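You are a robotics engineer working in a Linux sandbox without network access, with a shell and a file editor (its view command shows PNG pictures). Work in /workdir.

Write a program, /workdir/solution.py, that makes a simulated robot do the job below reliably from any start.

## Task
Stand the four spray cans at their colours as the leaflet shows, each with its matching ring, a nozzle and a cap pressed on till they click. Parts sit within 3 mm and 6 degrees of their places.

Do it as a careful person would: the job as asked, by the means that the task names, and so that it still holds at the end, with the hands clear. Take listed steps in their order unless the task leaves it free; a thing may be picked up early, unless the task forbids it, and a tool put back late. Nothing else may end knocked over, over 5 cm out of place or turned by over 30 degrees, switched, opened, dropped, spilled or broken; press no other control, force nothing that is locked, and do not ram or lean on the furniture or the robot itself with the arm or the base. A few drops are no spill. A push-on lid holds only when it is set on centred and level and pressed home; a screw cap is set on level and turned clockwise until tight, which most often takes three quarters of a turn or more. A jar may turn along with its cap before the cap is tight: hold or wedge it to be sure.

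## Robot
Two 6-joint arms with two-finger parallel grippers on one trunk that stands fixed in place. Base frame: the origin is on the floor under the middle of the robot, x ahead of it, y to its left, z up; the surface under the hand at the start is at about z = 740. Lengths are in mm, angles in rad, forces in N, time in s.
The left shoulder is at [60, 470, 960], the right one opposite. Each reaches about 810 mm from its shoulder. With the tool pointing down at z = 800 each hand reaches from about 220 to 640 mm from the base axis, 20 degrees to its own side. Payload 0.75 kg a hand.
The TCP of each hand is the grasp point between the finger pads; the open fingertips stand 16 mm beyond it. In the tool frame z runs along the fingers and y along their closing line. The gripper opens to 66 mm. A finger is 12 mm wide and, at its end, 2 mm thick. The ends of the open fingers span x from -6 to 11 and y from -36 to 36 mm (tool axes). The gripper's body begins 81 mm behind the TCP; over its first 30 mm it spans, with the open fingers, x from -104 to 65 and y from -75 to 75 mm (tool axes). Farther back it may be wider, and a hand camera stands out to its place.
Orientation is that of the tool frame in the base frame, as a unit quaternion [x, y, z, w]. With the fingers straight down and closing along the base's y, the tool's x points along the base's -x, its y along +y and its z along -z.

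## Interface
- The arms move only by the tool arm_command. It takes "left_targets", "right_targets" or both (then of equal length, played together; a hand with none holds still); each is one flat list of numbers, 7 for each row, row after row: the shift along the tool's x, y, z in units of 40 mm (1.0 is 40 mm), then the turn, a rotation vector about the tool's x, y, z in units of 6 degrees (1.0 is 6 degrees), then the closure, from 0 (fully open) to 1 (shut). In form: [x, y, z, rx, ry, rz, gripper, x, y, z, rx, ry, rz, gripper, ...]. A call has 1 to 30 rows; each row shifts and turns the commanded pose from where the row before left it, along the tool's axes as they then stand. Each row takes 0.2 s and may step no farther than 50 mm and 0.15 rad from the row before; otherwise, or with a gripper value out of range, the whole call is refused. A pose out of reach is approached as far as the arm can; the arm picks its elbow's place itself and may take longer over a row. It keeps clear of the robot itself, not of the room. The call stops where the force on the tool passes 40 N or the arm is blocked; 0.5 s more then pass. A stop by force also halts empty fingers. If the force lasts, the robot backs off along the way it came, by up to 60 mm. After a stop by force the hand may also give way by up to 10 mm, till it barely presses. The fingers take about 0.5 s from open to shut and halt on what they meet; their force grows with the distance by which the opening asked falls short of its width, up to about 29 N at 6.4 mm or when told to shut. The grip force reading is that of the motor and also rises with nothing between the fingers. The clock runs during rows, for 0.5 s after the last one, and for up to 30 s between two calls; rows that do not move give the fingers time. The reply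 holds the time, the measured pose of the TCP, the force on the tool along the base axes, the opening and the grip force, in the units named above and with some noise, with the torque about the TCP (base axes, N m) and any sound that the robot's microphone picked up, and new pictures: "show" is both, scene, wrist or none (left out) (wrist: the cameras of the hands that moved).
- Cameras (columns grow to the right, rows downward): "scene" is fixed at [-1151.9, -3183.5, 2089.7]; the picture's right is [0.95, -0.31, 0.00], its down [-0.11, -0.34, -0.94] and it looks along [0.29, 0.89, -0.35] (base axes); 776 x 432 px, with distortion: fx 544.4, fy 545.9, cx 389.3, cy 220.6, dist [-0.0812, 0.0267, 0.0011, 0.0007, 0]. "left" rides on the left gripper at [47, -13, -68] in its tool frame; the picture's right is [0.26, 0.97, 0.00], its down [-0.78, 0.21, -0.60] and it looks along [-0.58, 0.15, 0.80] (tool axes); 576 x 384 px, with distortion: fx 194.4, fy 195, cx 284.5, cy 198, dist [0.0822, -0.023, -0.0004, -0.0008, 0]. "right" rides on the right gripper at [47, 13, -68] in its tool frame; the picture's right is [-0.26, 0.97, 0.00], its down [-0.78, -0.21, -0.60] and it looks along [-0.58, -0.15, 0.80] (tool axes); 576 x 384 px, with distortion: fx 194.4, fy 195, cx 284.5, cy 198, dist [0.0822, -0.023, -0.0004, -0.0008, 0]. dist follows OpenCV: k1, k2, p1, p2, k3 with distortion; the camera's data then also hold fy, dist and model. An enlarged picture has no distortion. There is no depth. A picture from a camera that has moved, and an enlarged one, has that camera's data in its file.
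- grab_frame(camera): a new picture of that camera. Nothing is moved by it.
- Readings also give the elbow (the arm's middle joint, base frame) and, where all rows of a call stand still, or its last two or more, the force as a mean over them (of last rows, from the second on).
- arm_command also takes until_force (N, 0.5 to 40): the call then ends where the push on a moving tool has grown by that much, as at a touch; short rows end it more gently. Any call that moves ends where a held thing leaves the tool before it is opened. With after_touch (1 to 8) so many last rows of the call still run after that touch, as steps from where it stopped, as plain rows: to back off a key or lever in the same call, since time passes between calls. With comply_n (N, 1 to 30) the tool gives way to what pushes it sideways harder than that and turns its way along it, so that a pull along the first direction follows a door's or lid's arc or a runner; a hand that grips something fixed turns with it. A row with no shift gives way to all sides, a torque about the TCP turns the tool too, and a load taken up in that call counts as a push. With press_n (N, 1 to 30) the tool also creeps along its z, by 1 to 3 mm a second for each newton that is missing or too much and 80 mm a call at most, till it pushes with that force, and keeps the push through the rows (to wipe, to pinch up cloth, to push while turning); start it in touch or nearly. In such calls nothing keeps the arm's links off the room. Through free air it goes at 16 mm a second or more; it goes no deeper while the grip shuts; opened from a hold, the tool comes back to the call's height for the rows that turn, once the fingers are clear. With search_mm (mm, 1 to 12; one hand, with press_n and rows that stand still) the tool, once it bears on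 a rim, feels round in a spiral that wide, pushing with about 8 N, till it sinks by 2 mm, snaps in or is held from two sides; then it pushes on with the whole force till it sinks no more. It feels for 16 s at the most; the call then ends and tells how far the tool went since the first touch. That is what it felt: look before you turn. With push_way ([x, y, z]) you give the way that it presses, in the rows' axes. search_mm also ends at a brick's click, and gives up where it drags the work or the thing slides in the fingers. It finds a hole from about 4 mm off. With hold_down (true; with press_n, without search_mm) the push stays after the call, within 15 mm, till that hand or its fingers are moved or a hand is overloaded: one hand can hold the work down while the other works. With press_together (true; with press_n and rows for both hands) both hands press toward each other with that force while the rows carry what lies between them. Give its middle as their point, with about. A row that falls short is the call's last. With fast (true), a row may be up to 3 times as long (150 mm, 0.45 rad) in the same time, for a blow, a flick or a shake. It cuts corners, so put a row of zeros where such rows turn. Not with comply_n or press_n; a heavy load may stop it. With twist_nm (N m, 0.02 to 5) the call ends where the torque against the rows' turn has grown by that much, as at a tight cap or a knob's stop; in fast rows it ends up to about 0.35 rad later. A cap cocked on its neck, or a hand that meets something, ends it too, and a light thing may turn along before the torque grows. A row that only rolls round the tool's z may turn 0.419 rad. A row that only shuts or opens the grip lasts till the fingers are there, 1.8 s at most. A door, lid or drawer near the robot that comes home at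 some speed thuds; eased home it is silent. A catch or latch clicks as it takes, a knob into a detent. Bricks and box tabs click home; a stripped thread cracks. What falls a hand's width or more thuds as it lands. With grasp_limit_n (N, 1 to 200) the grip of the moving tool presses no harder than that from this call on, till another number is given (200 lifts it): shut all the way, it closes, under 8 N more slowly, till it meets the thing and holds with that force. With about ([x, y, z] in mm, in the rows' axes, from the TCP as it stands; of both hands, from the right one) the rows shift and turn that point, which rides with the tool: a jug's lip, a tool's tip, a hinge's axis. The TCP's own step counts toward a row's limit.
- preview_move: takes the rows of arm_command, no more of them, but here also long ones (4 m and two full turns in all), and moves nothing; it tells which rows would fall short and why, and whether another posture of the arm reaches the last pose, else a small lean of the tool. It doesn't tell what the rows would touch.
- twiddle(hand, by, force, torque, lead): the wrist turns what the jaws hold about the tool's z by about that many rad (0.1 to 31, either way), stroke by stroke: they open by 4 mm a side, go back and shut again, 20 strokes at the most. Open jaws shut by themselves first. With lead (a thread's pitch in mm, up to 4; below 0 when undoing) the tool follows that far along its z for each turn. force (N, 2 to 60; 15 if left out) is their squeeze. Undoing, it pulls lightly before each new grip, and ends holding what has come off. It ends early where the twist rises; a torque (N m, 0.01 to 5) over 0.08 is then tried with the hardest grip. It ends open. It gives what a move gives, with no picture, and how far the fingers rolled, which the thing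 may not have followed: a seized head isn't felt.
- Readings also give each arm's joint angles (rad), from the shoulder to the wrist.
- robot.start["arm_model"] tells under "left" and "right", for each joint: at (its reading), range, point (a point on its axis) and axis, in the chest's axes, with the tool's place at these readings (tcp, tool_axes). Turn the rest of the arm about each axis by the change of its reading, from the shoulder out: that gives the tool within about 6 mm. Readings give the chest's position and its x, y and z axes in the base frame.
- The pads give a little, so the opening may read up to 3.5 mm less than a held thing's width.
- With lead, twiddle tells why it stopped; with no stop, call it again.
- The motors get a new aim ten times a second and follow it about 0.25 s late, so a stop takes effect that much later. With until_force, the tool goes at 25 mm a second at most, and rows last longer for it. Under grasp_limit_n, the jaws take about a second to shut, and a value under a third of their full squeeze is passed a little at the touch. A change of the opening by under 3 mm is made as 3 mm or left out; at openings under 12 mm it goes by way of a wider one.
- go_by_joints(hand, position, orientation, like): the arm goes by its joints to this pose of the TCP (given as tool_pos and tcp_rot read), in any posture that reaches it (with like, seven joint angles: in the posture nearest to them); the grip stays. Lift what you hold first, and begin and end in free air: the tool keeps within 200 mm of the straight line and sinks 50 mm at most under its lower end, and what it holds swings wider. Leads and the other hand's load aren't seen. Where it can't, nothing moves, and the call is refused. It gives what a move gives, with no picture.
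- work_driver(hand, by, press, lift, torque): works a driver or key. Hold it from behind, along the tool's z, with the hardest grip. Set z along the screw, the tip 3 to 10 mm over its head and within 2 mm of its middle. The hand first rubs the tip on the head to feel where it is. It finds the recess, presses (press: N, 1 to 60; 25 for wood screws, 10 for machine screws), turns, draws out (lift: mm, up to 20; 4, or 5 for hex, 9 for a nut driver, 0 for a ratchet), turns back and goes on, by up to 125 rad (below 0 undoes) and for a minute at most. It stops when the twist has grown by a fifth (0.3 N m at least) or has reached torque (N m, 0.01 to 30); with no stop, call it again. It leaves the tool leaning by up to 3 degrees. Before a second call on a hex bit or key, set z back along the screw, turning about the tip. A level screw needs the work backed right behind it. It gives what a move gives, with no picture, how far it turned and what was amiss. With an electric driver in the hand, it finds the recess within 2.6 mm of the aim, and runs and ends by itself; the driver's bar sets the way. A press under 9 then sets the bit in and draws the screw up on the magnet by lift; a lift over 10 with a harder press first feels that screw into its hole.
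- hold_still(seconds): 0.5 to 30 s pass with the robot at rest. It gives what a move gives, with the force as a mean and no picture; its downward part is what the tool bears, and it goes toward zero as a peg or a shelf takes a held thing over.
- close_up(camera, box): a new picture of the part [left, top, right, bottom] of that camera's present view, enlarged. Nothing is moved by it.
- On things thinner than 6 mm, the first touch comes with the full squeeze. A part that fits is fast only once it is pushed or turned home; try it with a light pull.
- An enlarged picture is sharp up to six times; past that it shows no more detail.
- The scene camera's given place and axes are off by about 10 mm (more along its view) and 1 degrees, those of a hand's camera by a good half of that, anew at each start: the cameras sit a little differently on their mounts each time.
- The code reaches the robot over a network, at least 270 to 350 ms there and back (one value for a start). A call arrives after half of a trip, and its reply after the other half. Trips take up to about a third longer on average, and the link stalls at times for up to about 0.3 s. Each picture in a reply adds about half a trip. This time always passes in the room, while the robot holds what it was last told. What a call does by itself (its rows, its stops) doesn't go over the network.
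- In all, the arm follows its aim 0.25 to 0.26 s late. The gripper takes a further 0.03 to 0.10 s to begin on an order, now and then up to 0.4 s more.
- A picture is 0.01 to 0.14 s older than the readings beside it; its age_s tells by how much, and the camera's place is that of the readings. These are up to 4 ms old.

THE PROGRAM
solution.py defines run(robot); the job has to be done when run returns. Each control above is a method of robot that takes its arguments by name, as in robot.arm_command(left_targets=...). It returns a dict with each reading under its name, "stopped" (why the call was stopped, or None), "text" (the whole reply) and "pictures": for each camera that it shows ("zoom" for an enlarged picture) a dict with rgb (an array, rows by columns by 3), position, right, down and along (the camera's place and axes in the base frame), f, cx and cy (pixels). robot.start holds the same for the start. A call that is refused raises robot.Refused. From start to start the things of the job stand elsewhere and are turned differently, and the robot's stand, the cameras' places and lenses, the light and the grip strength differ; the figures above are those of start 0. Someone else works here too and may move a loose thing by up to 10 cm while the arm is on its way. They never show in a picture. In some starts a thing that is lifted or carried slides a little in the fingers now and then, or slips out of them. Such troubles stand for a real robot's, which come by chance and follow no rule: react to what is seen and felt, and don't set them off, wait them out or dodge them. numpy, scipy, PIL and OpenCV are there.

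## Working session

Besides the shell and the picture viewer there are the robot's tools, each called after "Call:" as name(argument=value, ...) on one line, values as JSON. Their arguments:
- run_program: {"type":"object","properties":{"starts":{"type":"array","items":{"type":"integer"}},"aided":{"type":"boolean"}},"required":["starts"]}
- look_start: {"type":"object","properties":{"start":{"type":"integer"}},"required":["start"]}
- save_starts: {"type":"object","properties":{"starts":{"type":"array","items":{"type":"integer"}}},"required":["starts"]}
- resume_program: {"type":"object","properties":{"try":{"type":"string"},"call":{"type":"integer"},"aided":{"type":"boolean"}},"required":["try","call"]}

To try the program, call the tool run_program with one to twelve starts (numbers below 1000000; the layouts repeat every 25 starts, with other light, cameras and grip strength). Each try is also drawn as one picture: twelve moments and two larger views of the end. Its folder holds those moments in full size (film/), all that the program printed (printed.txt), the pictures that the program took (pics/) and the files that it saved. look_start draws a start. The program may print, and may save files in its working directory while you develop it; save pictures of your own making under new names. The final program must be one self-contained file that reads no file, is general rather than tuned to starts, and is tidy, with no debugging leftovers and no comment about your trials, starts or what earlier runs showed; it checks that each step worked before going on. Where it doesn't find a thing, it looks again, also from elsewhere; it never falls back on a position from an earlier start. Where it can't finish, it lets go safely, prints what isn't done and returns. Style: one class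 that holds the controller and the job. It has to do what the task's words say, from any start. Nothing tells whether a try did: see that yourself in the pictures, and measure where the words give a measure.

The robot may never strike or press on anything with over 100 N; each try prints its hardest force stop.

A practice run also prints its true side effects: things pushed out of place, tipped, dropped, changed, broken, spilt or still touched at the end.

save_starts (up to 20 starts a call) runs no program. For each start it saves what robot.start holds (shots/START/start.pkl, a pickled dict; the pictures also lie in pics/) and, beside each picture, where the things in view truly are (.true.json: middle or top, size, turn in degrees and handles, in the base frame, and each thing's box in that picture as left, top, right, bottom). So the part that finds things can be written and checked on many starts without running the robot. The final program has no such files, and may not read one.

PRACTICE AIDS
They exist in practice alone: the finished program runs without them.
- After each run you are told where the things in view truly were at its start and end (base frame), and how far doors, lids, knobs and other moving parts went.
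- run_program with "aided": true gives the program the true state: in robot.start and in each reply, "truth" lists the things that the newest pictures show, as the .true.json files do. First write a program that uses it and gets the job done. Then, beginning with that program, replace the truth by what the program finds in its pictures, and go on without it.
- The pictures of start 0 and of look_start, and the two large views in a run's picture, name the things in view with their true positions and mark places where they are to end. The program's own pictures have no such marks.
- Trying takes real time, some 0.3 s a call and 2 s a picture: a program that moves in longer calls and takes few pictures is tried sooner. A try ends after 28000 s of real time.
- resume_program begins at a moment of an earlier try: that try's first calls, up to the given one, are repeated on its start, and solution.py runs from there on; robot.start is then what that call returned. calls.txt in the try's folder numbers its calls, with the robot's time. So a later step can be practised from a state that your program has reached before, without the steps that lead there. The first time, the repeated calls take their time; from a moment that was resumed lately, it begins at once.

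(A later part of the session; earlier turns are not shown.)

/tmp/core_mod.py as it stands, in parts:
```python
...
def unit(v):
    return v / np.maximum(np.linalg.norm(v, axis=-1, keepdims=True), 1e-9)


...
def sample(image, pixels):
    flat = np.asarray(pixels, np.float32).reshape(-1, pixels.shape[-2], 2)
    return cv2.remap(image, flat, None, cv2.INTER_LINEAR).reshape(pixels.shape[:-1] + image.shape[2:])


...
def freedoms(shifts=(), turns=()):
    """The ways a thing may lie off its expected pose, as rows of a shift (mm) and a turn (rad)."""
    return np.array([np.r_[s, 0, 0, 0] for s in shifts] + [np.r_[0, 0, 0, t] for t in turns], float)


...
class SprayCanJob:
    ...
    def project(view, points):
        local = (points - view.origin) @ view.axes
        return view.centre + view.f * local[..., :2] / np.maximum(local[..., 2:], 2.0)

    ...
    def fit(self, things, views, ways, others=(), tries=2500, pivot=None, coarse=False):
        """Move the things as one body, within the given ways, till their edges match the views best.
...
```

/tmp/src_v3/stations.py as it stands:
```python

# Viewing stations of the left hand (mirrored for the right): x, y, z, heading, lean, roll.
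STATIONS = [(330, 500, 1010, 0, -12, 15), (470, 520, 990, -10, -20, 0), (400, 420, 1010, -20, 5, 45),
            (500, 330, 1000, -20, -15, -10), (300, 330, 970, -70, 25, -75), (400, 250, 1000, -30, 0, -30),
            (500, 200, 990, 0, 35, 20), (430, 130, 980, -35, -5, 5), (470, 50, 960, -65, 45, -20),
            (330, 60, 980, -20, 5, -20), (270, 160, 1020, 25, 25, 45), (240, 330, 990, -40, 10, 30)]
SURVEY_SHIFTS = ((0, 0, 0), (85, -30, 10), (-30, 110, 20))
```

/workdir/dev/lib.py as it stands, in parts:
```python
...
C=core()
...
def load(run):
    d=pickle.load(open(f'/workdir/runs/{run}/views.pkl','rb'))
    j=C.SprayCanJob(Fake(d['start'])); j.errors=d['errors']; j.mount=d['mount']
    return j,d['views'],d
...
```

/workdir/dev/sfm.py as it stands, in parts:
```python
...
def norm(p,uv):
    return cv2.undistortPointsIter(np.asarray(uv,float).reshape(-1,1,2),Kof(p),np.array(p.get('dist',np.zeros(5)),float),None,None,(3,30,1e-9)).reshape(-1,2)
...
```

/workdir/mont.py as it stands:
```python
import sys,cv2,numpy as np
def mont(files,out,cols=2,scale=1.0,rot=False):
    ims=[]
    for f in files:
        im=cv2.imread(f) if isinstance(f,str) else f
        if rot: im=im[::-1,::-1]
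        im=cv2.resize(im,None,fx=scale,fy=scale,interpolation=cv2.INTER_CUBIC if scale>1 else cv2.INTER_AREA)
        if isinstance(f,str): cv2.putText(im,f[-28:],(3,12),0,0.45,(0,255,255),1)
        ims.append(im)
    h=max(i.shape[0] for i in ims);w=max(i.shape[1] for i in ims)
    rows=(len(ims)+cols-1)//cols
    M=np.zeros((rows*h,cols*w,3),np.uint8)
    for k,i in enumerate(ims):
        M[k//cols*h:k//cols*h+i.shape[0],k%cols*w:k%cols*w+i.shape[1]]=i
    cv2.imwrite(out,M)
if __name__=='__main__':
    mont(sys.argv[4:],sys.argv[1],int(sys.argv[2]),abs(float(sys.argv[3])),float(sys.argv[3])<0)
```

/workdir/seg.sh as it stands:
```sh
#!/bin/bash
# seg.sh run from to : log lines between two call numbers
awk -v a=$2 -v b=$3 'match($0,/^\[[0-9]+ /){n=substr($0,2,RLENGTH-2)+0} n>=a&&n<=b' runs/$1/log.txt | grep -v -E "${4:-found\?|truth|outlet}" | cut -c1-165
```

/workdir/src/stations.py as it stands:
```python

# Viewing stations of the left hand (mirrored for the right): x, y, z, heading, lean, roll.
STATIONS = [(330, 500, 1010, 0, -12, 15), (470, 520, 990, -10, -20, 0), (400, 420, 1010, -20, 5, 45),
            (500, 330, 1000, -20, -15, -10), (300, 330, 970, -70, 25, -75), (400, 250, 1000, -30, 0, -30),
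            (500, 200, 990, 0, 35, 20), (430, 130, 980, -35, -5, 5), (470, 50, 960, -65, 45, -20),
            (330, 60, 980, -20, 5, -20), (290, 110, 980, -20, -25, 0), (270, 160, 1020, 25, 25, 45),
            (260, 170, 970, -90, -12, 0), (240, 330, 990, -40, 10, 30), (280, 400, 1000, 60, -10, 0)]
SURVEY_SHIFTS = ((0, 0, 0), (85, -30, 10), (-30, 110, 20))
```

View /tmp/m.png

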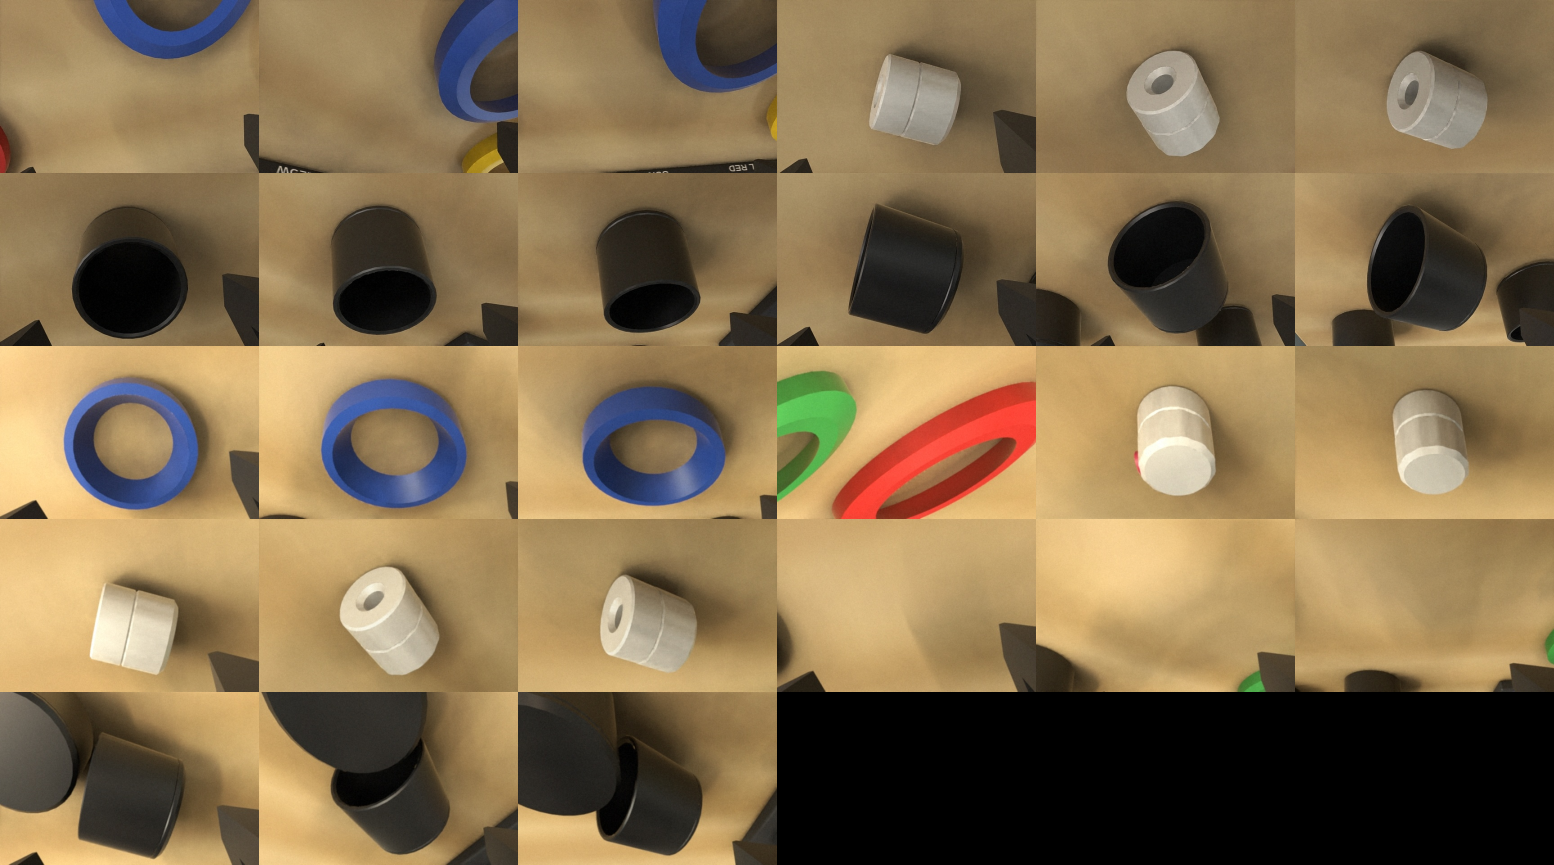

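```bash
cd /workdir; ./seg.sh 022_start17 124 131 | cut -c1-220 | head -6; cd dev; cat > t31.py <<'E'
from lib import *
from types import SimpleNamespace as NS
def scan(run,n,kind,zs,rs):
    j,V,d=load(run); v=V[n]
    t=min([t for t in v.things if t.kind==kind],key=lambda t:np.linalg.norm(t.base-v.tcp)); t=NS(**t.__dict__)
    m=j.fit([t],[v],C.freedoms(np.diag([9,9,5]),[] if abs(t.axes[2,2])>.9 else .15*t.axes.T[:2]))
    out=[]
    a=np.linspace(0,2*np.pi,90)
    for z in zs:
        sc=[]
        for r in rs:
            P=t.base+np.c_[r*np.cos(a),r*np.sin(a),0*a+z]@t.axes.T; T=np.c_[-np.sin(a),np.cos(a),0*a]@t.axes.T
            u=j.project(v,P); dx,dy=C.unit(j.project(v,P+.1*T)-u).T
            sc.append((C.sample(v.edges,u)*np.c_[dy*dy-dx*dx,-2*dx*dy]).sum(1).mean())
        sc=np.array(sc); pk=[i for i in range(1,len(rs)-1) if sc[i]>sc[i-1] and sc[i]>sc[i+1] and sc[i]>.15]
        out.append((z,[(round(float(rs[i]),1),round(float(sc[i]),2)) for i in pk]))
    print(run,n,kind,round(m,2),out)
for n in (34,35,36): scan('022_start17',n,'ring',[0],np.arange(18,27,.1))
for n in (45,46,47,51): scan('022_start9',n,'cap',[0],np.arange(15,20,.1))
for r,n in (('022_start9',39),('022_start9',40),('022_start17',45)): scan(r,n,'nozzle',[0,1],np.arange(1,8,.1))
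E
python3 t31.py
```

```text
[124 t243] odd ring v35
[125 t246] ROWS swing [ 0.12  0.18  2.38  1.09  0.39 -1.73] [ 0.29  0.15  2.57 -0.13 -0.28  0.08] 
[128 t254] odd ring v36
FLIP nozzle 32.770907888979934 right 9 50 60 [ 334.73 -194.73  753.16] [ 0.71 -0.71  0.  ] False
   ! 130 arm_command ["right hand out of reach, approached as far as the arm can: row 7 (row 7: the arm can't take that pose from this posture; short by 4.0 mm and 0
[131 t280] pick gone 
022_start17 34 ring 0.62 [(0, [(22.4, 0.79), (25.9, 0.85)])]
022_start17 35 ring 0.6 [(0, [(22.5, 0.72), (25.9, 0.8)])]
022_start17 36 ring 0.61 [(0, [(22.5, 0.67), (25.8, 0.84)])]
022_start9 45 cap 0.71 [(0, [(16.3, 0.61), (17.3, 0.33), (18.6, 0.96)])]
022_start9 46 cap 0.8 [(0, [(16.2, 0.47), (16.8, 0.36), (18.0, 0.27), (18.7, 1.02)])]
022_start9 47 cap 0.78 [(0, [(15.9, 0.39), (16.9, 0.42), (18.7, 0.9)])]
022_start9 51 cap 0.67 [(0, [(15.9, 0.46), (17.5, 0.51), (18.6, 0.68)])]
022_start9 39 nozzle 0.88 [(0, [(1.7, 0.36), (2.9, 0.27), (3.7, 0.27), (6.7, 0.23), (7.5, 1.02)]), (1, [(2.1, 0.31), (2.7, 0.36), (5.6, 0.16), (6.6, 0.2), (7.6, 0.15)])]
022_start9 40 nozzle 0.85 [(0, [(1.4, 0.34), (2.9, 0.31), (3.7, 0.25), (6.5, 0.21), (7.5, 0.92)]), (1, [(1.4, 0.33), (2.7, 0.31), (5.2, 0.24), (6.2, 0.18), (6.4, 0.17)])]
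022_start17 45 nozzle 0.86 [(0, [(1.4, 0.32), (2.8, 0.25), (3.7, 0.24), (6.6, 0.18), (7.5, 0.91)]), (1, [(1.3, 0.25), (2.7, 0.32), (5.2, 0.24), (6.3, 0.22)])]
```

```bash
cd /workdir && wc -l src/*.py && cat src/a_head.py src/a_shapes.py src/stations.py src/b_geo.py src/b_pics.py
```

```text
   30 src/a_head.py
   66 src/a_shapes.py
   28 src/b_geo.py
  124 src/b_pics.py
  310 src/c_arm.py
   67 src/d_fit.py
  167 src/e_find.py
  181 src/f_plan.py
  254 src/g_handle.py
  106 src/h_job.py
    8 src/stations.py
 1341 total
"""Stand four spray cans in their stand and press a ring, a nozzle and a cap on each."""
from contextlib import suppress
from types import SimpleNamespace

import cv2
import numpy as np
from scipy.spatial import ConvexHull
from scipy.spatial.transform import Rotation

HANDS = ("left", "right")
SIDE = {"left": 1, "right": -1}
UP = np.array([0.0, 0.0, 1.0])

# Arm (mm, rad). Joints: waist, shoulder, elbow, forearm roll, wrist pitch, wrist roll.
UPPER_ARM = np.array([59.55, 0.0, 300.0])
FOREARM, WRIST_TO_TCP = 300.0, 199.7
FRICTION = np.radians([0.2, 1.05, 0.5, 0.2, 0.33, 0.3])
CREEP_TIME = np.array([1.0, 30.0, 5.0, 1.5, 1.5, 1.0])
SAG = np.array([0.0, 0.32, 0.18, 1.5, 0.7, 0.0]) * 1e-2
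CALIBRATION_SPREAD = np.r_[np.radians([1, 0.6, 0.8, 2, 2, 2]), 6, 6, 8, np.radians([0.6] * 3)]

JOINT_LOW, JOINT_HIGH = np.array([-2.0, -1.6, 0.1, -2.5, -1.6, -2.65]), np.array([2.0, 1.12, 2.9, 2.5, 2.05, 2.65])
ROBOT_FRONT, ROBOT_TOP = 188.0, 835.0
PARKING = np.array([290.0, 480.0, 1040.0])

# One finger in the tool frame, y counted from its inner face: a roomy outline, and the faces of a close one.
FINGER = np.array([[0, 0, 16.5], [11, 0, 16.5], [0, 2.5, 16.5], [11, 2.5, 16.5], [25, -1, -48],
                   [25, 26, -45], [-27, -1, -52], [-27, 24, -52], [24, 27, -64], [-27, -1, -75]], float)
FINGER_FACES = ConvexHull([[0, 0, 15.5], [10, 0, 15.5], [0, 2, 15.5], [10, 2, 15.5], [22, 3, -45], [22, 25, -45],
                           [-17, 3, -45], [-17, 24, -45], [24, 27, -64], [-24, 3, -75]]).equations

# Turned shapes, from their underside up: solid bands (inner radius, outer radius, bottom, top)
# and the circles (radius, height) that show as edges.
BANDS = {
    "can": [(0, 25.8, 0, 106.3), (0, 20, 106.3, 111), (0, 16.2, 116.2, 124.2), (0, 15, 111, 125), (0, 2, 125, 131)],
    "ring": [(19, 25.9, 0, 8), (16.6, 23.4, 8, 9.6), (16.6, 20.9, 9.6, 11.2)],
    "nozzle": [(0, 7.5, 0, 13.8), (0, 6.5, 13.8, 14.9)],
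    "cap": [(0, 18.6, 0, 28.4), (0, 17.1, 28.4, 30)],
    "socket": [(26.6, 31, 0, 20.6), (28.4, 30.5, 20.6, 22.4)],
}
CIRCLES = {
    "can": [(25.8, 0), (25.8, 24.6), (25.8, 67.6), (25.8, 101.8), (25.8, 106.3), (21.8, 106.3), (16, 116.2),
            (16.2, 124.2), (14.9, 125.1), (2, 130.6)],
    "ring": [(25.9, 0), (25.9, 8), (20.9, 11.2), (16.6, 11.2), (16.6, 5.5)],
    "nozzle": [(7.5, 0), (7.5, 13.8), (6.5, 14.9)],
    "cap": [(18.6, 0), (18.6, 28.4), (17.1, 30)],
    "socket": [(26.6, 20.6), (31, 22)],
}
RADIUS = {kind: bands[0][1] for kind, bands in BANDS.items()}
HEIGHT = {kind: bands[-1][3] for kind, bands in BANDS.items()}
COLOURS = ("red", "yellow", "green", "blue")
WOOD = np.array([205.0, 180.0, 135.0])
TABLE_TOP, BOARD_THICKNESS, PLATE_TOP = 740.0, 8.0, 18.0
LEAFLET_GAP, LEAFLET_LEAN, LEAFLET_ROOM = 20.0, np.radians(26), np.array([120.0, 560.0, 305.0])
SOCKET_PITCH, TAG_TO_SOCKET, CAN_BAND_HEIGHT = 80.0, 44.0, 46.0

# The map of the table seen from above: its cell size and the x and y of its cells.
CELL = 2.0
MAP = np.dstack(np.meshgrid(np.arange(190, 790, CELL), np.arange(-660, 700, CELL), indexing="ij"))

# How well a part has to match the viewing stations' pictures, and how it may have come to rest other than upright:
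# its tilt, how far that may be off (rad) and how much higher than the ground it may be (mm).
CONVINCING = {"can": 0.27, "ring": 0.32, "nozzle": 0.34, "cap": 0.34}
LYING, PROPPED, PERCHED = (np.pi / 2, 0.0, 0), (1.45, 0.4, 18), (0.2, 0.25, 18)
TIPPED = {"can": (LYING, PROPPED, PERCHED), "ring": (), "nozzle": (LYING,), "cap": (LYING,)}

# How each kind of part is handled, in the leaflet's order (mm, N):
#   holds        points of the pads (tool frame) that may go on the part's axis, each with its height over the
#                part's underside; the first is the usual one
#   rise, slack  how far over a grasp the hand looks at the part, and how much it may miss the grasp's height
#   seat         how high the part's underside ends above that of the socket or can that takes it
#   overlap, aim how far above the seat the two first meet, and how well they have to be in line there
#   click        how far above the seat the part rests before it is pressed, and forces, the pushes then tried
HANDLING = {
    "can": SimpleNamespace(holds=[((4, 0, 0), 80), ((5, 0, 8), 80), ((5, 0, 8), 60), ((5, 0, 8), 42), ((5, 0, 8), 97)],
                           rise=78, slack=3.0, seat=0.0, overlap=22.5, aim=1.2),
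    "ring": SimpleNamespace(holds=[((7, 0, 12.5), 7.7), ((7, 0, 12.5), 3.2)], rise=26, slack=1.0, seat=105.8, overlap=19.5, aim=1.2,
                            click=2.5, forces=(12, 20, 27, 32, 37, 42)),
    "nozzle": SimpleNamespace(holds=[((7, 0, 12.5), 9), ((7, 0, 13), 11.5), ((7, 0, 13), 6)], rise=26, slack=1.3, seat=125.5,
                              overlap=5.5, aim=0.7, click=4.0, forces=(8, 12, 16, 20, 25, 30)),
    "cap": SimpleNamespace(holds=[((5, 0, 7), 20), ((6, 0, 11), 24), ((6, 0, 11), 10)], rise=36, slack=2.5, seat=117.0, overlap=23.5,
                           aim=1.2, click=3.0, forces=(12, 18, 24, 30, 36, 42)),
}
CAN_MASS = 0.2
OUTLET, OUTLET_HALF_WIDTH = np.array([7.9, 0.0, 10.3]), 19

# The fingers' lean from a part's axis and their heading round it (degrees); flat leans serve lying parts only.
LEANS, FLAT_LEANS = (5, 15, 25, 32, 38, 44, 50, 56, 62, 70), (80, 90, 105, 120, 132, 140)
HEADINGS = np.arange(0, 360, 10)
TURNED = (HEADINGS[:, None] + HEADINGS) % 360 // 10
OUTLET_HIDDEN = np.where(np.abs(HEADINGS - 180) > 60, np.inf, (np.maximum(np.abs(HEADINGS - 180) - 30, 0) / 20) ** 2)
# A part is carried low and slowly (mm a row), by way of a place to one side if need be, to just before the stand.
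CARRY_PACE, PORCHES = 14.0, (95, 125, 155)
DETOURS = sorted(np.mgrid[-160:161:40, -160:161:40].reshape(2, -1).T, key=np.linalg.norm)
# One picture tells distance least well, so a part that does not go in is tried this much nearer or farther.
AIM_OFFSETS = (0.3, 1.9, -1.3, 3.5, -2.9, 0.3)

# Viewing stations of the left hand (mirrored for the right): x, y, z, heading, lean, roll.
STATIONS = [(330, 500, 1010, 0, -12, 15), (470, 520, 990, -10, -20, 0), (400, 420, 1010, -20, 5, 45),
            (500, 330, 1000, -20, -15, -10), (300, 330, 970, -70, 25, -75), (400, 250, 1000, -30, 0, -30),
            (500, 200, 990, 0, 35, 20), (430, 130, 980, -35, -5, 5), (470, 50, 960, -65, 45, -20),
            (330, 60, 980, -20, 5, -20), (290, 110, 980, -20, -25, 0), (270, 160, 1020, 25, 25, 45),
            (260, 170, 970, -90, -12, 0), (240, 330, 990, -40, 10, 30), (280, 400, 1000, 60, -10, 0)]
SURVEY_SHIFTS = ((0, 0, 0), (85, -30, 10), (-30, 110, 20))


def rot_y(angle):
    c, s = np.cos(angle), np.sin(angle)
    return np.array([[c, 0, s], [0, 1, 0], [-s, 0, c]])


def rot_z(angle):
    c, s = np.cos(angle), np.sin(angle)
    return np.array([[c, -s, 0], [s, c, 0], [0, 0, 1]])


def turn(vector):
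    return Rotation.from_rotvec(vector).as_matrix()


def turn_between(a, b):
    """Rotation vector, in the base frame, that takes orientation a to b."""
    return Rotation.from_matrix(b @ a.T).as_rotvec()


def unit(v):
    return v / np.maximum(np.linalg.norm(v, axis=-1, keepdims=True), 1e-9)


def tool_axes(heading, lean, roll=0.0):
    """Tool orientation with the fingers leaning from straight down toward a heading (degrees)."""
    return rot_z(np.radians(heading)) @ rot_y(np.radians(180 - lean)) @ rot_z(np.radians(roll))
def edge_field(rgb):
    """Edges as vectors at twice their angle, about 1 long whatever the contrast."""
    soft = cv2.GaussianBlur(np.sqrt(rgb.astype(np.float32)), (0, 0), 0.8)
    gx, gy = cv2.Sobel(soft, -1, 1, 0), cv2.Sobel(soft, -1, 0, 1)
    add = np.ones((1, 3), np.float32)
    along, across = cv2.transform(gx * gx - gy * gy, add), cv2.transform(2 * gx * gy, add)
    strength = np.sqrt(cv2.magnitude(along, across)) + 1e-3
    level = 2 * strength * (cv2.GaussianBlur(strength, (0, 0), 3) + max(np.median(strength[::4, ::4]), 0.3))
    return np.dstack([along / level, across / level])


def sample(image, pixels):
    flat = np.asarray(pixels, np.float32).reshape(-1, pixels.shape[-2], 2)
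    return cv2.remap(image, flat, None, cv2.INTER_LINEAR).reshape(pixels.shape[:-1] + image.shape[2:])


def hidden_by(thing, points, eye):
    """Which points the thing hides from the eye."""
    start = (points - thing.base) @ thing.axes
    way = (eye - thing.base) @ thing.axes - start
    nearest = -(start[:, :2] * way[:, :2]).sum(1) / ((way[:, :2] ** 2).sum(1) + 1e-9)
    hidden = np.zeros(len(points), bool)
    for inner, outer, bottom, top in BANDS[thing.kind]:
        ends = (np.array([[bottom + 0.2], [top - 0.2]]) - start[:, 2]) / (way[:, 2] + 1e-9)
        first, last = np.clip(np.sort(ends, axis=0), 0, 1)
        radii = [np.linalg.norm(start[:, :2] + t[:, None] * way[:, :2], axis=1)
                 for t in (np.clip(nearest, first, last), first, last)]
        hidden |= (last > first) & (radii[0] < outer - 0.3) & (np.maximum(radii[1], radii[2]) > inner + 0.3)
    return hidden


def outline(thing, eye, step=2.0):
    """Points on the edges that the thing shows to the eye, and the directions of these edges."""
    points, tangents = [], []
    for radius, height in CIRCLES[thing.kind]:
        angle = np.linspace(0, 2 * np.pi, int(np.clip(2 * np.pi * radius / step, 10, 64)), endpoint=False)
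        points.append(np.c_[radius * np.cos(angle), radius * np.sin(angle), np.full(len(angle), height)])
        tangents.append(np.c_[-np.sin(angle), np.cos(angle), 0 * angle])
    x, y, _ = (eye - thing.base) @ thing.axes
    for _, radius, bottom, top in BANDS[thing.kind]:
        if 5 < top - bottom and radius < np.hypot(x, y) and any(abs(radius - r) < 0.01 for r, _ in CIRCLES[thing.kind]):
            height = np.linspace(bottom, top, int(np.clip((top - bottom) / step * 1.5, 4, 30)) + 2)[1:-1]
            for side in (1, -1):
                angle = np.arctan2(y, x) + side * np.arccos(radius / np.hypot(x, y))
                points.append(radius * np.array([np.cos(angle), np.sin(angle), 0]) + np.outer(height, UP))
                tangents.append(np.tile(UP, (len(height), 1)))
    points, tangents = thing.base + np.vstack(points) @ thing.axes.T, np.vstack(tangents) @ thing.axes.T
    shown = ~hidden_by(thing, points, eye)
    return points[shown], tangents[shown]


def make_thing(kind, base, axes=np.eye(3), colour=None):
    return SimpleNamespace(kind=kind, base=np.array(base, float), axes=axes, colour=colour, done=False)


def middle(thing):
    return thing.base + thing.axes[:, 2] * HEIGHT[thing.kind] / 2


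def freedoms(shifts=(), turns=()):
    """The ways a thing may lie off its expected pose, as rows of a shift (mm) and a turn (rad)."""
    return np.array([np.r_[s, 0, 0, 0] for s in shifts] + [np.r_[0, 0, 0, t] for t in turns], float)


def ramp(value, low, high):
    return np.clip((value - low) / (high - low), 0, 1)


def tints(rgb, wood):
    """How much each pixel has of each colour that matters, from 0 to 1, judged against the board's wood."""
    r, g, b = np.moveaxis(rgb * (WOOD / wood), -1, 0)
    top = np.maximum(np.maximum(r, g), b)
    scale = np.maximum(top, 70)
    return {"red": ramp((r - np.maximum(g, b)) / scale, 0.25, 0.42),
            "yellow": ramp((np.minimum(r, g) - b) / scale, 0.36, 0.48),
            "green": ramp((g - np.maximum(r, b)) / scale, 0.1, 0.25),
            "blue": ramp((b - np.maximum(r, g)) / scale, 0.14, 0.26),
            "white": ramp(b, 155, 195), "dark": ramp(top, 95, 70),
            "wood": ramp((r - b) / scale, 0.12, 0.2)}


def spots(mask, zone, patch, surround, count):
    """The places in a zone of the map where the mask best fills one range of radii and leaves another empty."""
    radius = np.hypot(*np.mgrid[-30:31, -30:31]) * CELL
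    inside, outside = ((low <= radius) & (radius <= high) for low, high in (patch, surround))
    match = cv2.filter2D(mask.astype(np.float32), -1, inside / inside.sum() - outside / outside.sum())
    found = []
    while len(found) < count and match.max() > 0.2:
        peak = np.unravel_index(match.argmax(), match.shape)
        found += [MAP[peak]] * bool(zone[peak])
        match[np.linalg.norm(MAP - MAP[peak], axis=2) < 1.5 * patch[1] + 5] = 0
    return found


def blobs(mask):
    """The map points of each connected patch of the mask, largest first."""
    _, labels, stats, _ = cv2.connectedComponentsWithStats((mask > 0.5).astype(np.uint8))
    order = np.argsort(-stats[1:, cv2.CC_STAT_AREA])[:12] + 1
    return [MAP[labels == label] for label in order]


def make_slab(centre, axes, size):
    return SimpleNamespace(centre=np.array(centre, float), axes=axes, half=np.array(size) / 2)


def slab_distance(slab, points):
    beyond = np.abs((points - slab.centre) @ slab.axes) - slab.half
    return np.linalg.norm(np.maximum(beyond, 0), axis=-1) + np.minimum(beyond.max(-1), 0)


def thing_distance(thing, points):
    local = (points - thing.base) @ thing.axes
    radius, height = np.hypot(local[..., 0], local[..., 1]), local[..., 2]
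    return np.min([np.hypot(np.maximum(radius - outer, 0), np.maximum(np.abs(height - top / 2) - top / 2, 0))
                   for _, outer, _, top in BANDS[thing.kind][::2]], axis=0)


def hull_points(kind):
    """Points round a part, in its own frame."""
    angle = np.linspace(0, 2 * np.pi, 12, endpoint=False)
    return np.vstack([np.c_[outer * np.cos(angle), outer * np.sin(angle), np.full(12, z)]
                      for _, outer, bottom, top in BANDS[kind] for z in (bottom, top)])
```

```bash
cd /workdir && cat src/c_arm.py src/d_fit.py
```

```text
class SprayCanJob:
    """Two-arm controller and the assembly job."""

    def __init__(self, robot):
        self.robot = robot
        self.state = dict(robot.start)
        chest = np.array(self.state["chest position"]).round()
        self.shoulder = {h: chest + self.state["arm_model"][h]["point"][1] for h in HANDS}
        self.errors = {h: np.zeros(12) for h in HANDS}
        self.mount = {}
        self.aim = {h: self.read_pose(h) for h in HANDS}
        self.closure = {h: 0.0 for h in HANDS}
        self.held = {h: None for h in HANDS}
        self.hand_shapes = {(h, kind): self.hand_points(h, self.opening(kind)) for h in HANDS for kind in HANDLING}
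        self.clicks, self.given_up, self.parked, self.failed_grasps = 0, 0, set(), []
        self.things, self.sockets, self.slabs = [], {}, {}
        self.table = TABLE_TOP
        self.wood = self.to_tags = self.last_moved = None

    def note(self, *words, **more):
        pass

    # ------------------------------------------------------------------ kinematics

    def links(self, hand, q):
        """Elbow, wrist, TCP and tool axes at the joint angles q."""
        axes = rot_z(q[0]) @ rot_y(q[1])
        elbow = self.shoulder[hand] + axes @ UPPER_ARM
        axes = axes @ rot_y(q[2])
        wrist = elbow + axes[:, 2] * FOREARM
        axes = axes @ rot_z(q[3]) @ rot_y(q[4]) @ rot_z(q[5])
        return elbow, wrist, wrist + axes[:, 2] * WRIST_TO_TCP, axes

    def forward(self, hand, q):
        return self.links(hand, q)[2:]

    def inverse(self, hand, position, axes, near=None):
        """Elbow-up joint angles for a pose, with the forearm rolled most like near, or else the wrist most at ease."""
        w = position - axes[:, 2] * WRIST_TO_TCP - self.shoulder[hand]
        upper, crank = np.linalg.norm(UPPER_ARM), np.arctan2(UPPER_ARM[0], UPPER_ARM[2])
        bend = np.arccos(np.clip((w @ w - upper ** 2 - FOREARM ** 2) / (2 * upper * FOREARM), -1, 1))
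        waist = np.arctan2(w[1], w[0])
        pitch = np.arctan2(np.hypot(w[0], w[1]), w[2])
        pitch -= np.arctan2(FOREARM * np.sin(bend), upper + FOREARM * np.cos(bend))
        m = (rot_z(waist) @ rot_y(pitch + bend)).T @ axes
        postures = [np.array([waist, pitch - crank, bend + crank, np.arctan2(s * m[1, 2], s * m[0, 2]),
                              s * np.arccos(np.clip(m[2, 2], -1, 1)), np.arctan2(s * m[2, 1], -s * m[2, 0])])
                    for s in (1, -1)]
        return min(postures, key=self.strain if near is None else lambda q: -np.cos(q[3] - near[3]))

    @staticmethod
    def strain(q):
        """How twisted the wrist is; very large beyond the joints' ranges."""
        return 0.3 * abs(q[3]) + 0.15 * q[5] ** 2 + 0.7 * (q[4] < 0) + 1e3 * ((q < JOINT_LOW) | (q > JOINT_HIGH)).sum()

    def reach(self, hand, position, axes):
        return np.linalg.norm(position - axes[:, 2] * WRIST_TO_TCP - self.shoulder[hand])

    def sag(self, hand, q, load):
        """How far each joint gives under the weight of the arm and a load (kg)."""
        elbow, wrist, tcp, axes = self.links(hand, q)
        shoulder, fore = self.shoulder[hand], unit(wrist - elbow)
        across = rot_z(q[0])[:, 1]
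        masses = [(0.79, shoulder + 0.65 * (elbow - shoulder)), (0.73, elbow + 0.63 * (wrist - elbow)),
                  (0.7, wrist + axes @ [-12, 0, 85]), (load, tcp)]
        hinges = [(shoulder, across, 0), (elbow, across, 1), (wrist, fore, 2),
                  (wrist, unit(np.cross(fore, axes[:, 2])), 2)]
        torque = [sum(m * 0.00981 * np.cross(UP, c - p) @ axis for m, c in masses[first:])
                  for p, axis, first in hinges]
        return SAG * np.r_[0, torque, 0]

    def read_pose(self, hand):
        return (np.array(self.state[hand + "_tool_pos"], float),
                Rotation.from_quat(self.state[hand + "_tcp_rot"]).as_matrix())

    def read_joints(self, hand):
        s = -SIDE[hand]
        return np.delete(self.state[hand + "_joint angles"], 2) * [s, 1, 1, s, 1, s]

    def corrected(self, hand, q, position, axes, offsets):
        """The true pose of the tool where the motors read the joint angles q and the given pose."""
        (read_at, read_axes), (true_at, true_axes) = self.forward(hand, q), self.forward(hand, q + offsets)
        return position + true_at - read_at, true_axes @ read_axes.T @ axes

    def pose(self, hand):
        return self.corrected(hand, self.read_joints(hand), *self.read_pose(hand), self.errors[hand][:6])

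    def joints(self, hand):
        return self.inverse(hand, *self.pose(hand), near=self.read_joints(hand))

    def width(self, hand):
        return self.state[hand + "_width"]

    def holding(self, hand):
        return bool(self.held[hand]) and abs(self.width(hand) + 1.5 - 2 * RADIUS[self.held[hand].kind]) < 4

    # ------------------------------------------------------------------ motion

    def call(self, name, **arguments):
        reply = getattr(self.robot, name)(**arguments)
        self.state.update(reply)
        self.clicks += any(word in line for line in reply["text"].splitlines() if line.startswith("heard")
                           for word in ("snap", "click"))
        return reply

    def motor_pose(self, hand, q, push=0.0):
        """The pose to command so that the arm rests at the true joint angles q, pushing down with so many newtons."""
        load = CAN_MASS if self.held[hand] and self.held[hand].kind == "can" else 0.0
        return self.forward(hand, q - self.errors[hand][:6] - self.sag(hand, q, load - push / 9.81))

    def send(self, hand, poses):
        """Command a series of motor poses, one row or more for each; False if it stops, falls short or loses its load."""
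        rows = []
        for position, axes in poses:
            here, facing = self.aim[hand]
            shift, spin = position - here, facing.T @ turn_between(facing, axes)
            count = int(max(np.linalg.norm(shift) / 48, np.linalg.norm(spin) / 0.145)) + 1
            for i in range(count):
                step = (facing @ turn(spin * i / count)).T @ shift / count
                rows.append(np.r_[step / 40, spin / count / np.radians(6), self.closure[hand]])
            self.aim[hand] = position, axes
        loaded = self.holding(hand)
        most = 8 if loaded else 30
        for first in range(0, len(rows), most):
            reply = self.call("arm_command", **{hand + "_targets": np.ravel(rows[first:first + most]).tolist()})
            if reply["stopped"] or "out of reach" in reply["text"] or loaded and not self.holding(hand):
                return self.halted(hand)
        return True

    def go_by_joints(self, hand, q):
        position, axes = self.motor_pose(hand, q)
        s = -SIDE[hand]
        reply = self.call("go_by_joints", hand=hand, position=position.tolist(),
                          orientation=Rotation.from_matrix(axes).as_quat().tolist(),
                          like=np.insert(q * [s, 1, 1, s, 1, s], 2, 0.0).tolist())
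        self.aim[hand] = position, axes
        return not reply["stopped"]

    def halted(self, hand):
        """A stop changes the commanded pose: set it anew to where the arm rests. Always False."""
        self.aim[hand] = self.motor_pose(hand, self.joints(hand))
        with suppress(self.robot.Refused):
            self.go_by_joints(hand, self.joints(hand))
        return False

    def swing(self, hand, q):
        """Go to the true joint angles q with all joints turning evenly; False if it was stopped."""
        start = self.joints(hand)
        steps = np.abs(q - start).max() / 0.08
        if self.held[hand]:
            steps = max(steps, np.linalg.norm(self.forward(hand, q)[0] - self.forward(hand, start)[0]) / CARRY_PACE)
        elif start[4] * q[4] > 0:
            with suppress(self.robot.Refused):
                return self.go_by_joints(hand, q) or self.halted(hand)
        if start[4] * q[4] <= 0: self.note("ROWS swing", start, q)
        return self.follow(hand, np.linspace(start, q, int(steps) + 2)[1:])

    def follow(self, hand, path):
        """Run through true joint angles, a row for each, leading each joint by its friction."""
        aims, last = [], self.joints(hand)
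        for q in path:
            speed = (q - last) / (0.2 * (1 + 3 * (len(path) == 1)))
            aims.append(q + np.clip(speed * (CREEP_TIME - 0.2), -FRICTION, FRICTION))
            last = q
        aims += [aims[-1]] * 3 + [last]
        return self.send(hand, [self.motor_pose(hand, q) for q in aims])

    def line(self, hand, position, axes, pace=10.0):
        """Go to a pose along a straight line."""
        here, facing = self.pose(hand)
        spin = turn_between(facing, axes)
        count = int(max(np.linalg.norm(position - here), 200 * np.linalg.norm(spin)) / pace) + 1
        path = [self.joints(hand)]
        for t in np.arange(1, count + 1) / count:
            path.append(self.inverse(hand, here + t * (position - here), turn(t * spin) @ facing, path[-1]))
        return self.follow(hand, path[1:])

    def settle(self, hand, position, axes, across=1.0, up=1.5, tries=8):
        """Go to a pose and correct till the readings are that near to it; False if it stays well off."""
        trim = np.zeros(3)
        for _ in range(tries):
            if not self.line(hand, position + trim, axes):
                return False
            miss = position - self.pose(hand)[0]
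            if np.hypot(*miss[:2]) < across and abs(miss[2]) < up:
                break
            trim = np.clip(trim + 0.3 * miss, -4, 4)
        return np.linalg.norm(miss) < across + up + 2

    def grip(self, hand, closure, rows=4):
        self.closure[hand] = closure
        return self.send(hand, [self.aim[hand]] * rows)

    # ------------------------------------------------------------------ pictures

    def make_view(self, hand, picture):
        """An undistorted picture together with the joint readings at which it was taken."""
        axes = Rotation.from_matrix(np.c_[picture["right"], picture["down"], picture["along"]]).as_matrix()
        if hand not in self.mount:
            position, tool = self.read_pose(hand)
            self.mount[hand] = tool.T @ (picture["position"] - position), tool.T @ axes
        tool = axes @ self.mount[hand][1].T
        read = self.read_joints(hand), picture["position"] - tool @ self.mount[hand][0], tool
        rgb, f, centre = np.asarray(picture["rgb"]), picture["f"], (picture["cx"], picture["cy"])
        seen = np.ones(rgb.shape[:2], np.uint8)
        if "dist" in picture:
            lens = np.array([[f, 0, centre[0]], [0, picture["fy"], centre[1]], [0, 0, 1]])
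            ideal = np.array([[f, 0, centre[0]], [0, f, centre[1]], [0, 0, 1]])
            maps = cv2.initUndistortRectifyMap(lens, np.array(picture["dist"], float), None, ideal,
                                               rgb.shape[1::-1], cv2.CV_32FC1)
            rgb, seen = cv2.remap(rgb, *maps, cv2.INTER_CUBIC), cv2.remap(seen, *maps, cv2.INTER_NEAREST)
        view = SimpleNamespace(hand=hand, read=read, rgb=rgb, f=f, centre=np.array(centre),
                               inside=cv2.erode(seen, np.ones((7, 7), np.uint8), borderValue=0),
                               width=self.width(hand) + 3 * bool(self.held[hand]))
        self.place_view(view)
        return view

    def camera_pose(self, view, errors):
        position, tool = self.corrected(view.hand, *view.read, errors[:6])
        offset, axes = self.mount[view.hand]
        return position + tool @ (offset + errors[6:9]), tool @ turn(errors[9:]) @ axes

    def place_view(self, view):
        """Work out the view's true pose and which of its pixels the fingers leave free."""
        errors = self.errors[view.hand]
        view.origin, view.axes = self.camera_pose(view, errors)
        view.tcp, view.tool = self.corrected(view.hand, *view.read, errors[:6])
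        view.free = view.inside.copy()
        for side in (1, -1):
            finger = (FINGER + [0, view.width / 2, 0]) * [1, side, 1]
            outline = self.project(view, view.tcp + finger @ view.tool.T)
            cv2.fillConvexPoly(view.free, cv2.convexHull(outline.astype(np.int32)), 0)
        view.free = cv2.erode(view.free, np.ones((5, 5), np.uint8))

    @staticmethod
    def project(view, points):
        local = (points - view.origin) @ view.axes
        return view.centre + view.f * local[..., :2] / np.maximum(local[..., 2:], 2.0)

    def look(self, hand):
        return self.make_view(hand, self.call("grab_frame", camera=hand)["pictures"][hand])

    def look_closely(self, hand, points):
        """An enlarged picture that just holds the given points."""
        lens = self.robot.start["pictures"][hand]
        size = np.array(lens["rgb"].shape[1::-1])
        here = SimpleNamespace(hand=hand, read=(self.read_joints(hand), *self.read_pose(hand)))
        origin, axes = self.camera_pose(here, self.errors[hand])
        local = (np.asarray(points) - origin) @ axes
        ray = local[:, :2] / np.maximum(local[:, 2:], 2.0)
        spread = np.minimum((ray ** 2).sum(1, keepdims=True), 2.5)
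        pixels = ray * (1 + lens["dist"][0] * spread + lens["dist"][1] * spread ** 2) * lens["f"]
        pixels = np.clip(pixels + [lens["cx"], lens["cy"]], 0, size)
        half = size / 2 * np.clip((np.ptp(pixels, axis=0) / size).max(), 1 / 6, 1.0)
        middle = np.clip((pixels.min(0) + pixels.max(0)) / 2, half, size - half)
        box = np.r_[middle - half, middle + half].round().astype(int).tolist()
        return self.make_view(hand, self.call("close_up", camera=hand, box=box)["pictures"]["zoom"])

    # ------------------------------------------------------------------ calibration

    @staticmethod
    def match_views(views):
        """Pairs of rays that show the same feature, with the numbers of their two views."""
        sift = cv2.SIFT_create(1500, contrastThreshold=0.02, enable_precise_upscale=True)
        found = []
        for view in views:
            keys, looks = sift.detectAndCompute(cv2.cvtColor(view.rgb, cv2.COLOR_RGB2GRAY), view.free)
            rays = (np.array([key.pt for key in keys]) - view.centre) / view.f
            found.append((np.c_[rays, np.ones(len(rays))], np.sqrt(looks / looks.sum(1, keepdims=True))))
        pairs = []
        for i, (rays_i, looks_i) in enumerate(found):
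            for j, (rays_j, looks_j) in enumerate(found[:i]):
                alike = looks_i @ looks_j.T
                rows, best = np.arange(len(alike)), alike.argmax(1)
                top = alike[rows, best]
                good = (alike.max(0)[best] <= top) & (np.linalg.norm(rays_i - rays_j[best], axis=1) > 0.02)
                alike[rows, best] = 0
                good &= 1 - top < 0.5 * (1 - alike.max(1))
                pairs.append(np.c_[np.tile([i, j], (good.sum(), 1)), rays_i[good], rays_j[best[good]]])
        pairs = np.vstack(pairs)
        return pairs[:, 0].astype(int), pairs[:, 1].astype(int), pairs[:, 2:5], pairs[:, 5:]

    def calibrate(self, views):
        """Fit joint offsets and camera mounts so that matching rays meet; the share that do is returned."""
        first, second, rays_a, rays_b = self.match_views(views)

        def misses(x):
            errors = dict(zip(HANDS, x.reshape(2, 12) * CALIBRATION_SPREAD))
            origin, axes = map(np.array, zip(*[self.camera_pose(v, errors[v.hand]) for v in views]))
            a = np.einsum("nij,nj->ni", axes[first], rays_a)
            b = np.einsum("nij,nj->ni", axes[second], rays_b)
            base = origin[first] - origin[second]
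            plane_a, plane_b = np.cross(base, a), np.cross(base, b)
            slope = np.c_[np.einsum("nji,nj->ni", axes[second], plane_a)[:, :2],
                          np.einsum("nji,nj->ni", axes[first], plane_b)[:, :2]]
            return views[0].f * (plane_a * b).sum(1) / np.linalg.norm(slope, axis=1)

        x = np.zeros(24)
        for scale in (24, 16, 8, 4, 2, 1, 0.5, 0.5, 0.5, 0.4, 0.4, 0.4):
            miss = misses(x)
            slopes = np.array([(misses(x + 1e-3 * step) - miss) * 1e3 for step in np.eye(24)])
            weight = 1 / (1 + (miss / scale) ** 2) ** 2 / max(scale, 0.8) ** 2
            x -= np.linalg.solve(slopes * weight @ slopes.T + np.eye(24), slopes @ (weight * miss) + x)
        self.errors = dict(zip(HANDS, x.reshape(2, 12) * CALIBRATION_SPREAD))
        for view in views:
            self.place_view(view)
        return np.mean(np.abs(misses(x)) < 0.7)


    # ------------------------------------------------------------------ fitting shapes to pictures

    @staticmethod
    def behind_fingers(view, points):
        hidden = np.zeros(len(points), bool)
        for side in (1, -1):
            local = ((np.vstack([view.origin, points]) - view.tcp) @ view.tool) * [1, side, 1] - [0, view.width / 2, 0]
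            outside = local @ FINGER_FACES[:, :3].T + FINGER_FACES[:, 3] - 0.3
            slope = outside[1:] - outside[0]
            crossing = -outside[0] / np.where(slope == 0, 1e-9, slope)
            hidden |= np.where(slope < 0, crossing, 0).max(1) < np.where(slope < 0, 1, crossing).min(1)
        return hidden

    def visible_edges(self, things, view, others):
        """Edge points of the things that the view can show, with their doubled angles in the picture."""
        points, tangents = map(np.vstack, zip(*[outline(thing, view.origin) for thing in things]))
        pixels = self.project(view, points)
        shown = (sample(view.inside, pixels) > 0) & ((points - view.origin) @ view.axes[:, 2] > 20)
        shown &= ~self.behind_fingers(view, points)
        for other in others:
            if shown.any():
                shown[shown] = ~hidden_by(other, points[shown], view.origin)
        dx, dy = unit(self.project(view, points + 0.1 * tangents) - pixels)[shown].T
        return points[shown], np.c_[dy * dy - dx * dx, -2 * dx * dy].astype(np.float32)

    def fit(self, things, views, ways, others=(), tries=2500, pivot=None, coarse=False):
        """Move the things as one body, within the given ways, till their edges match the views best.

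        Returns how well they then match: near 0 by chance, 0.3 and more where the things are there."""
        random = np.random.default_rng(0)
        pivot = np.mean([middle(thing) for thing in things], axis=0) if pivot is None else pivot
        poses = [(thing.base - pivot, thing.axes) for thing in things]
        for view in views:
            if not hasattr(view, "edges"):
                view.edges = edge_field(view.rgb) * view.inside[..., None]
        guesses = random.uniform(-1, 1, (tries, len(ways)))
        guesses[0] = 0
        shift, spin, match = np.zeros(3), np.eye(3), np.zeros(1)
        for blur in (3.0, 1.8) * coarse + (1.0, 0.6, 0.3, 0.15, 0.0):
            layers = []
            for view in views:
                points, angles = self.visible_edges(things, view, others)
                if len(points) >= 8:
                    size = blur * view.f / np.linalg.norm(pivot - view.origin)
                    field = cv2.GaussianBlur(view.edges, (0, 0), size) if size > 0.4 else view.edges
                    layers.append((view, (points - pivot - shift) @ spin, angles, field))
            if not layers:
                return 0.0
            for _ in range(3):
                moves = guesses @ ways
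                spins, match = turn(moves[:, 3:]), 0
                for view, points, angles, field in layers:
                    local = points.astype(np.float32) @ (spins.transpose(0, 2, 1) @ view.axes).astype(np.float32)
                    local += ((pivot + moves[:, :3] - view.origin) @ view.axes)[:, None]
                    pixels = local[..., :2] * (view.f / np.maximum(local[..., 2:], 2)) + view.centre.astype(np.float32)
                    match = match + sample(field, pixels).reshape(len(moves), -1) @ angles.ravel()
                match = match / sum(len(layer[1]) for layer in layers)
                order = np.argsort(-match + 0.03 * match.max() * (guesses ** 2).sum(1))
                shift, spin, match = moves[order[0], :3], spins[order[0]], match[order]
                best = guesses[order[:24]]
                a, b, c = best[random.integers(0, len(best), (3, 160))]
                jitter = random.normal(size=a.shape) * random.uniform(size=(len(a), 1)) * (0.02 + 0.15 * min(blur, 1))
                guesses = np.vstack([best, np.clip(a + (b - c) * random.uniform(size=(len(a), 1)) + jitter, -1.3, 1.3)])
            for thing, (offset, axes) in zip(things, poses):
                thing.base, thing.axes = pivot + shift + spin @ offset, spin @ axes
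        return float(match[0])
```

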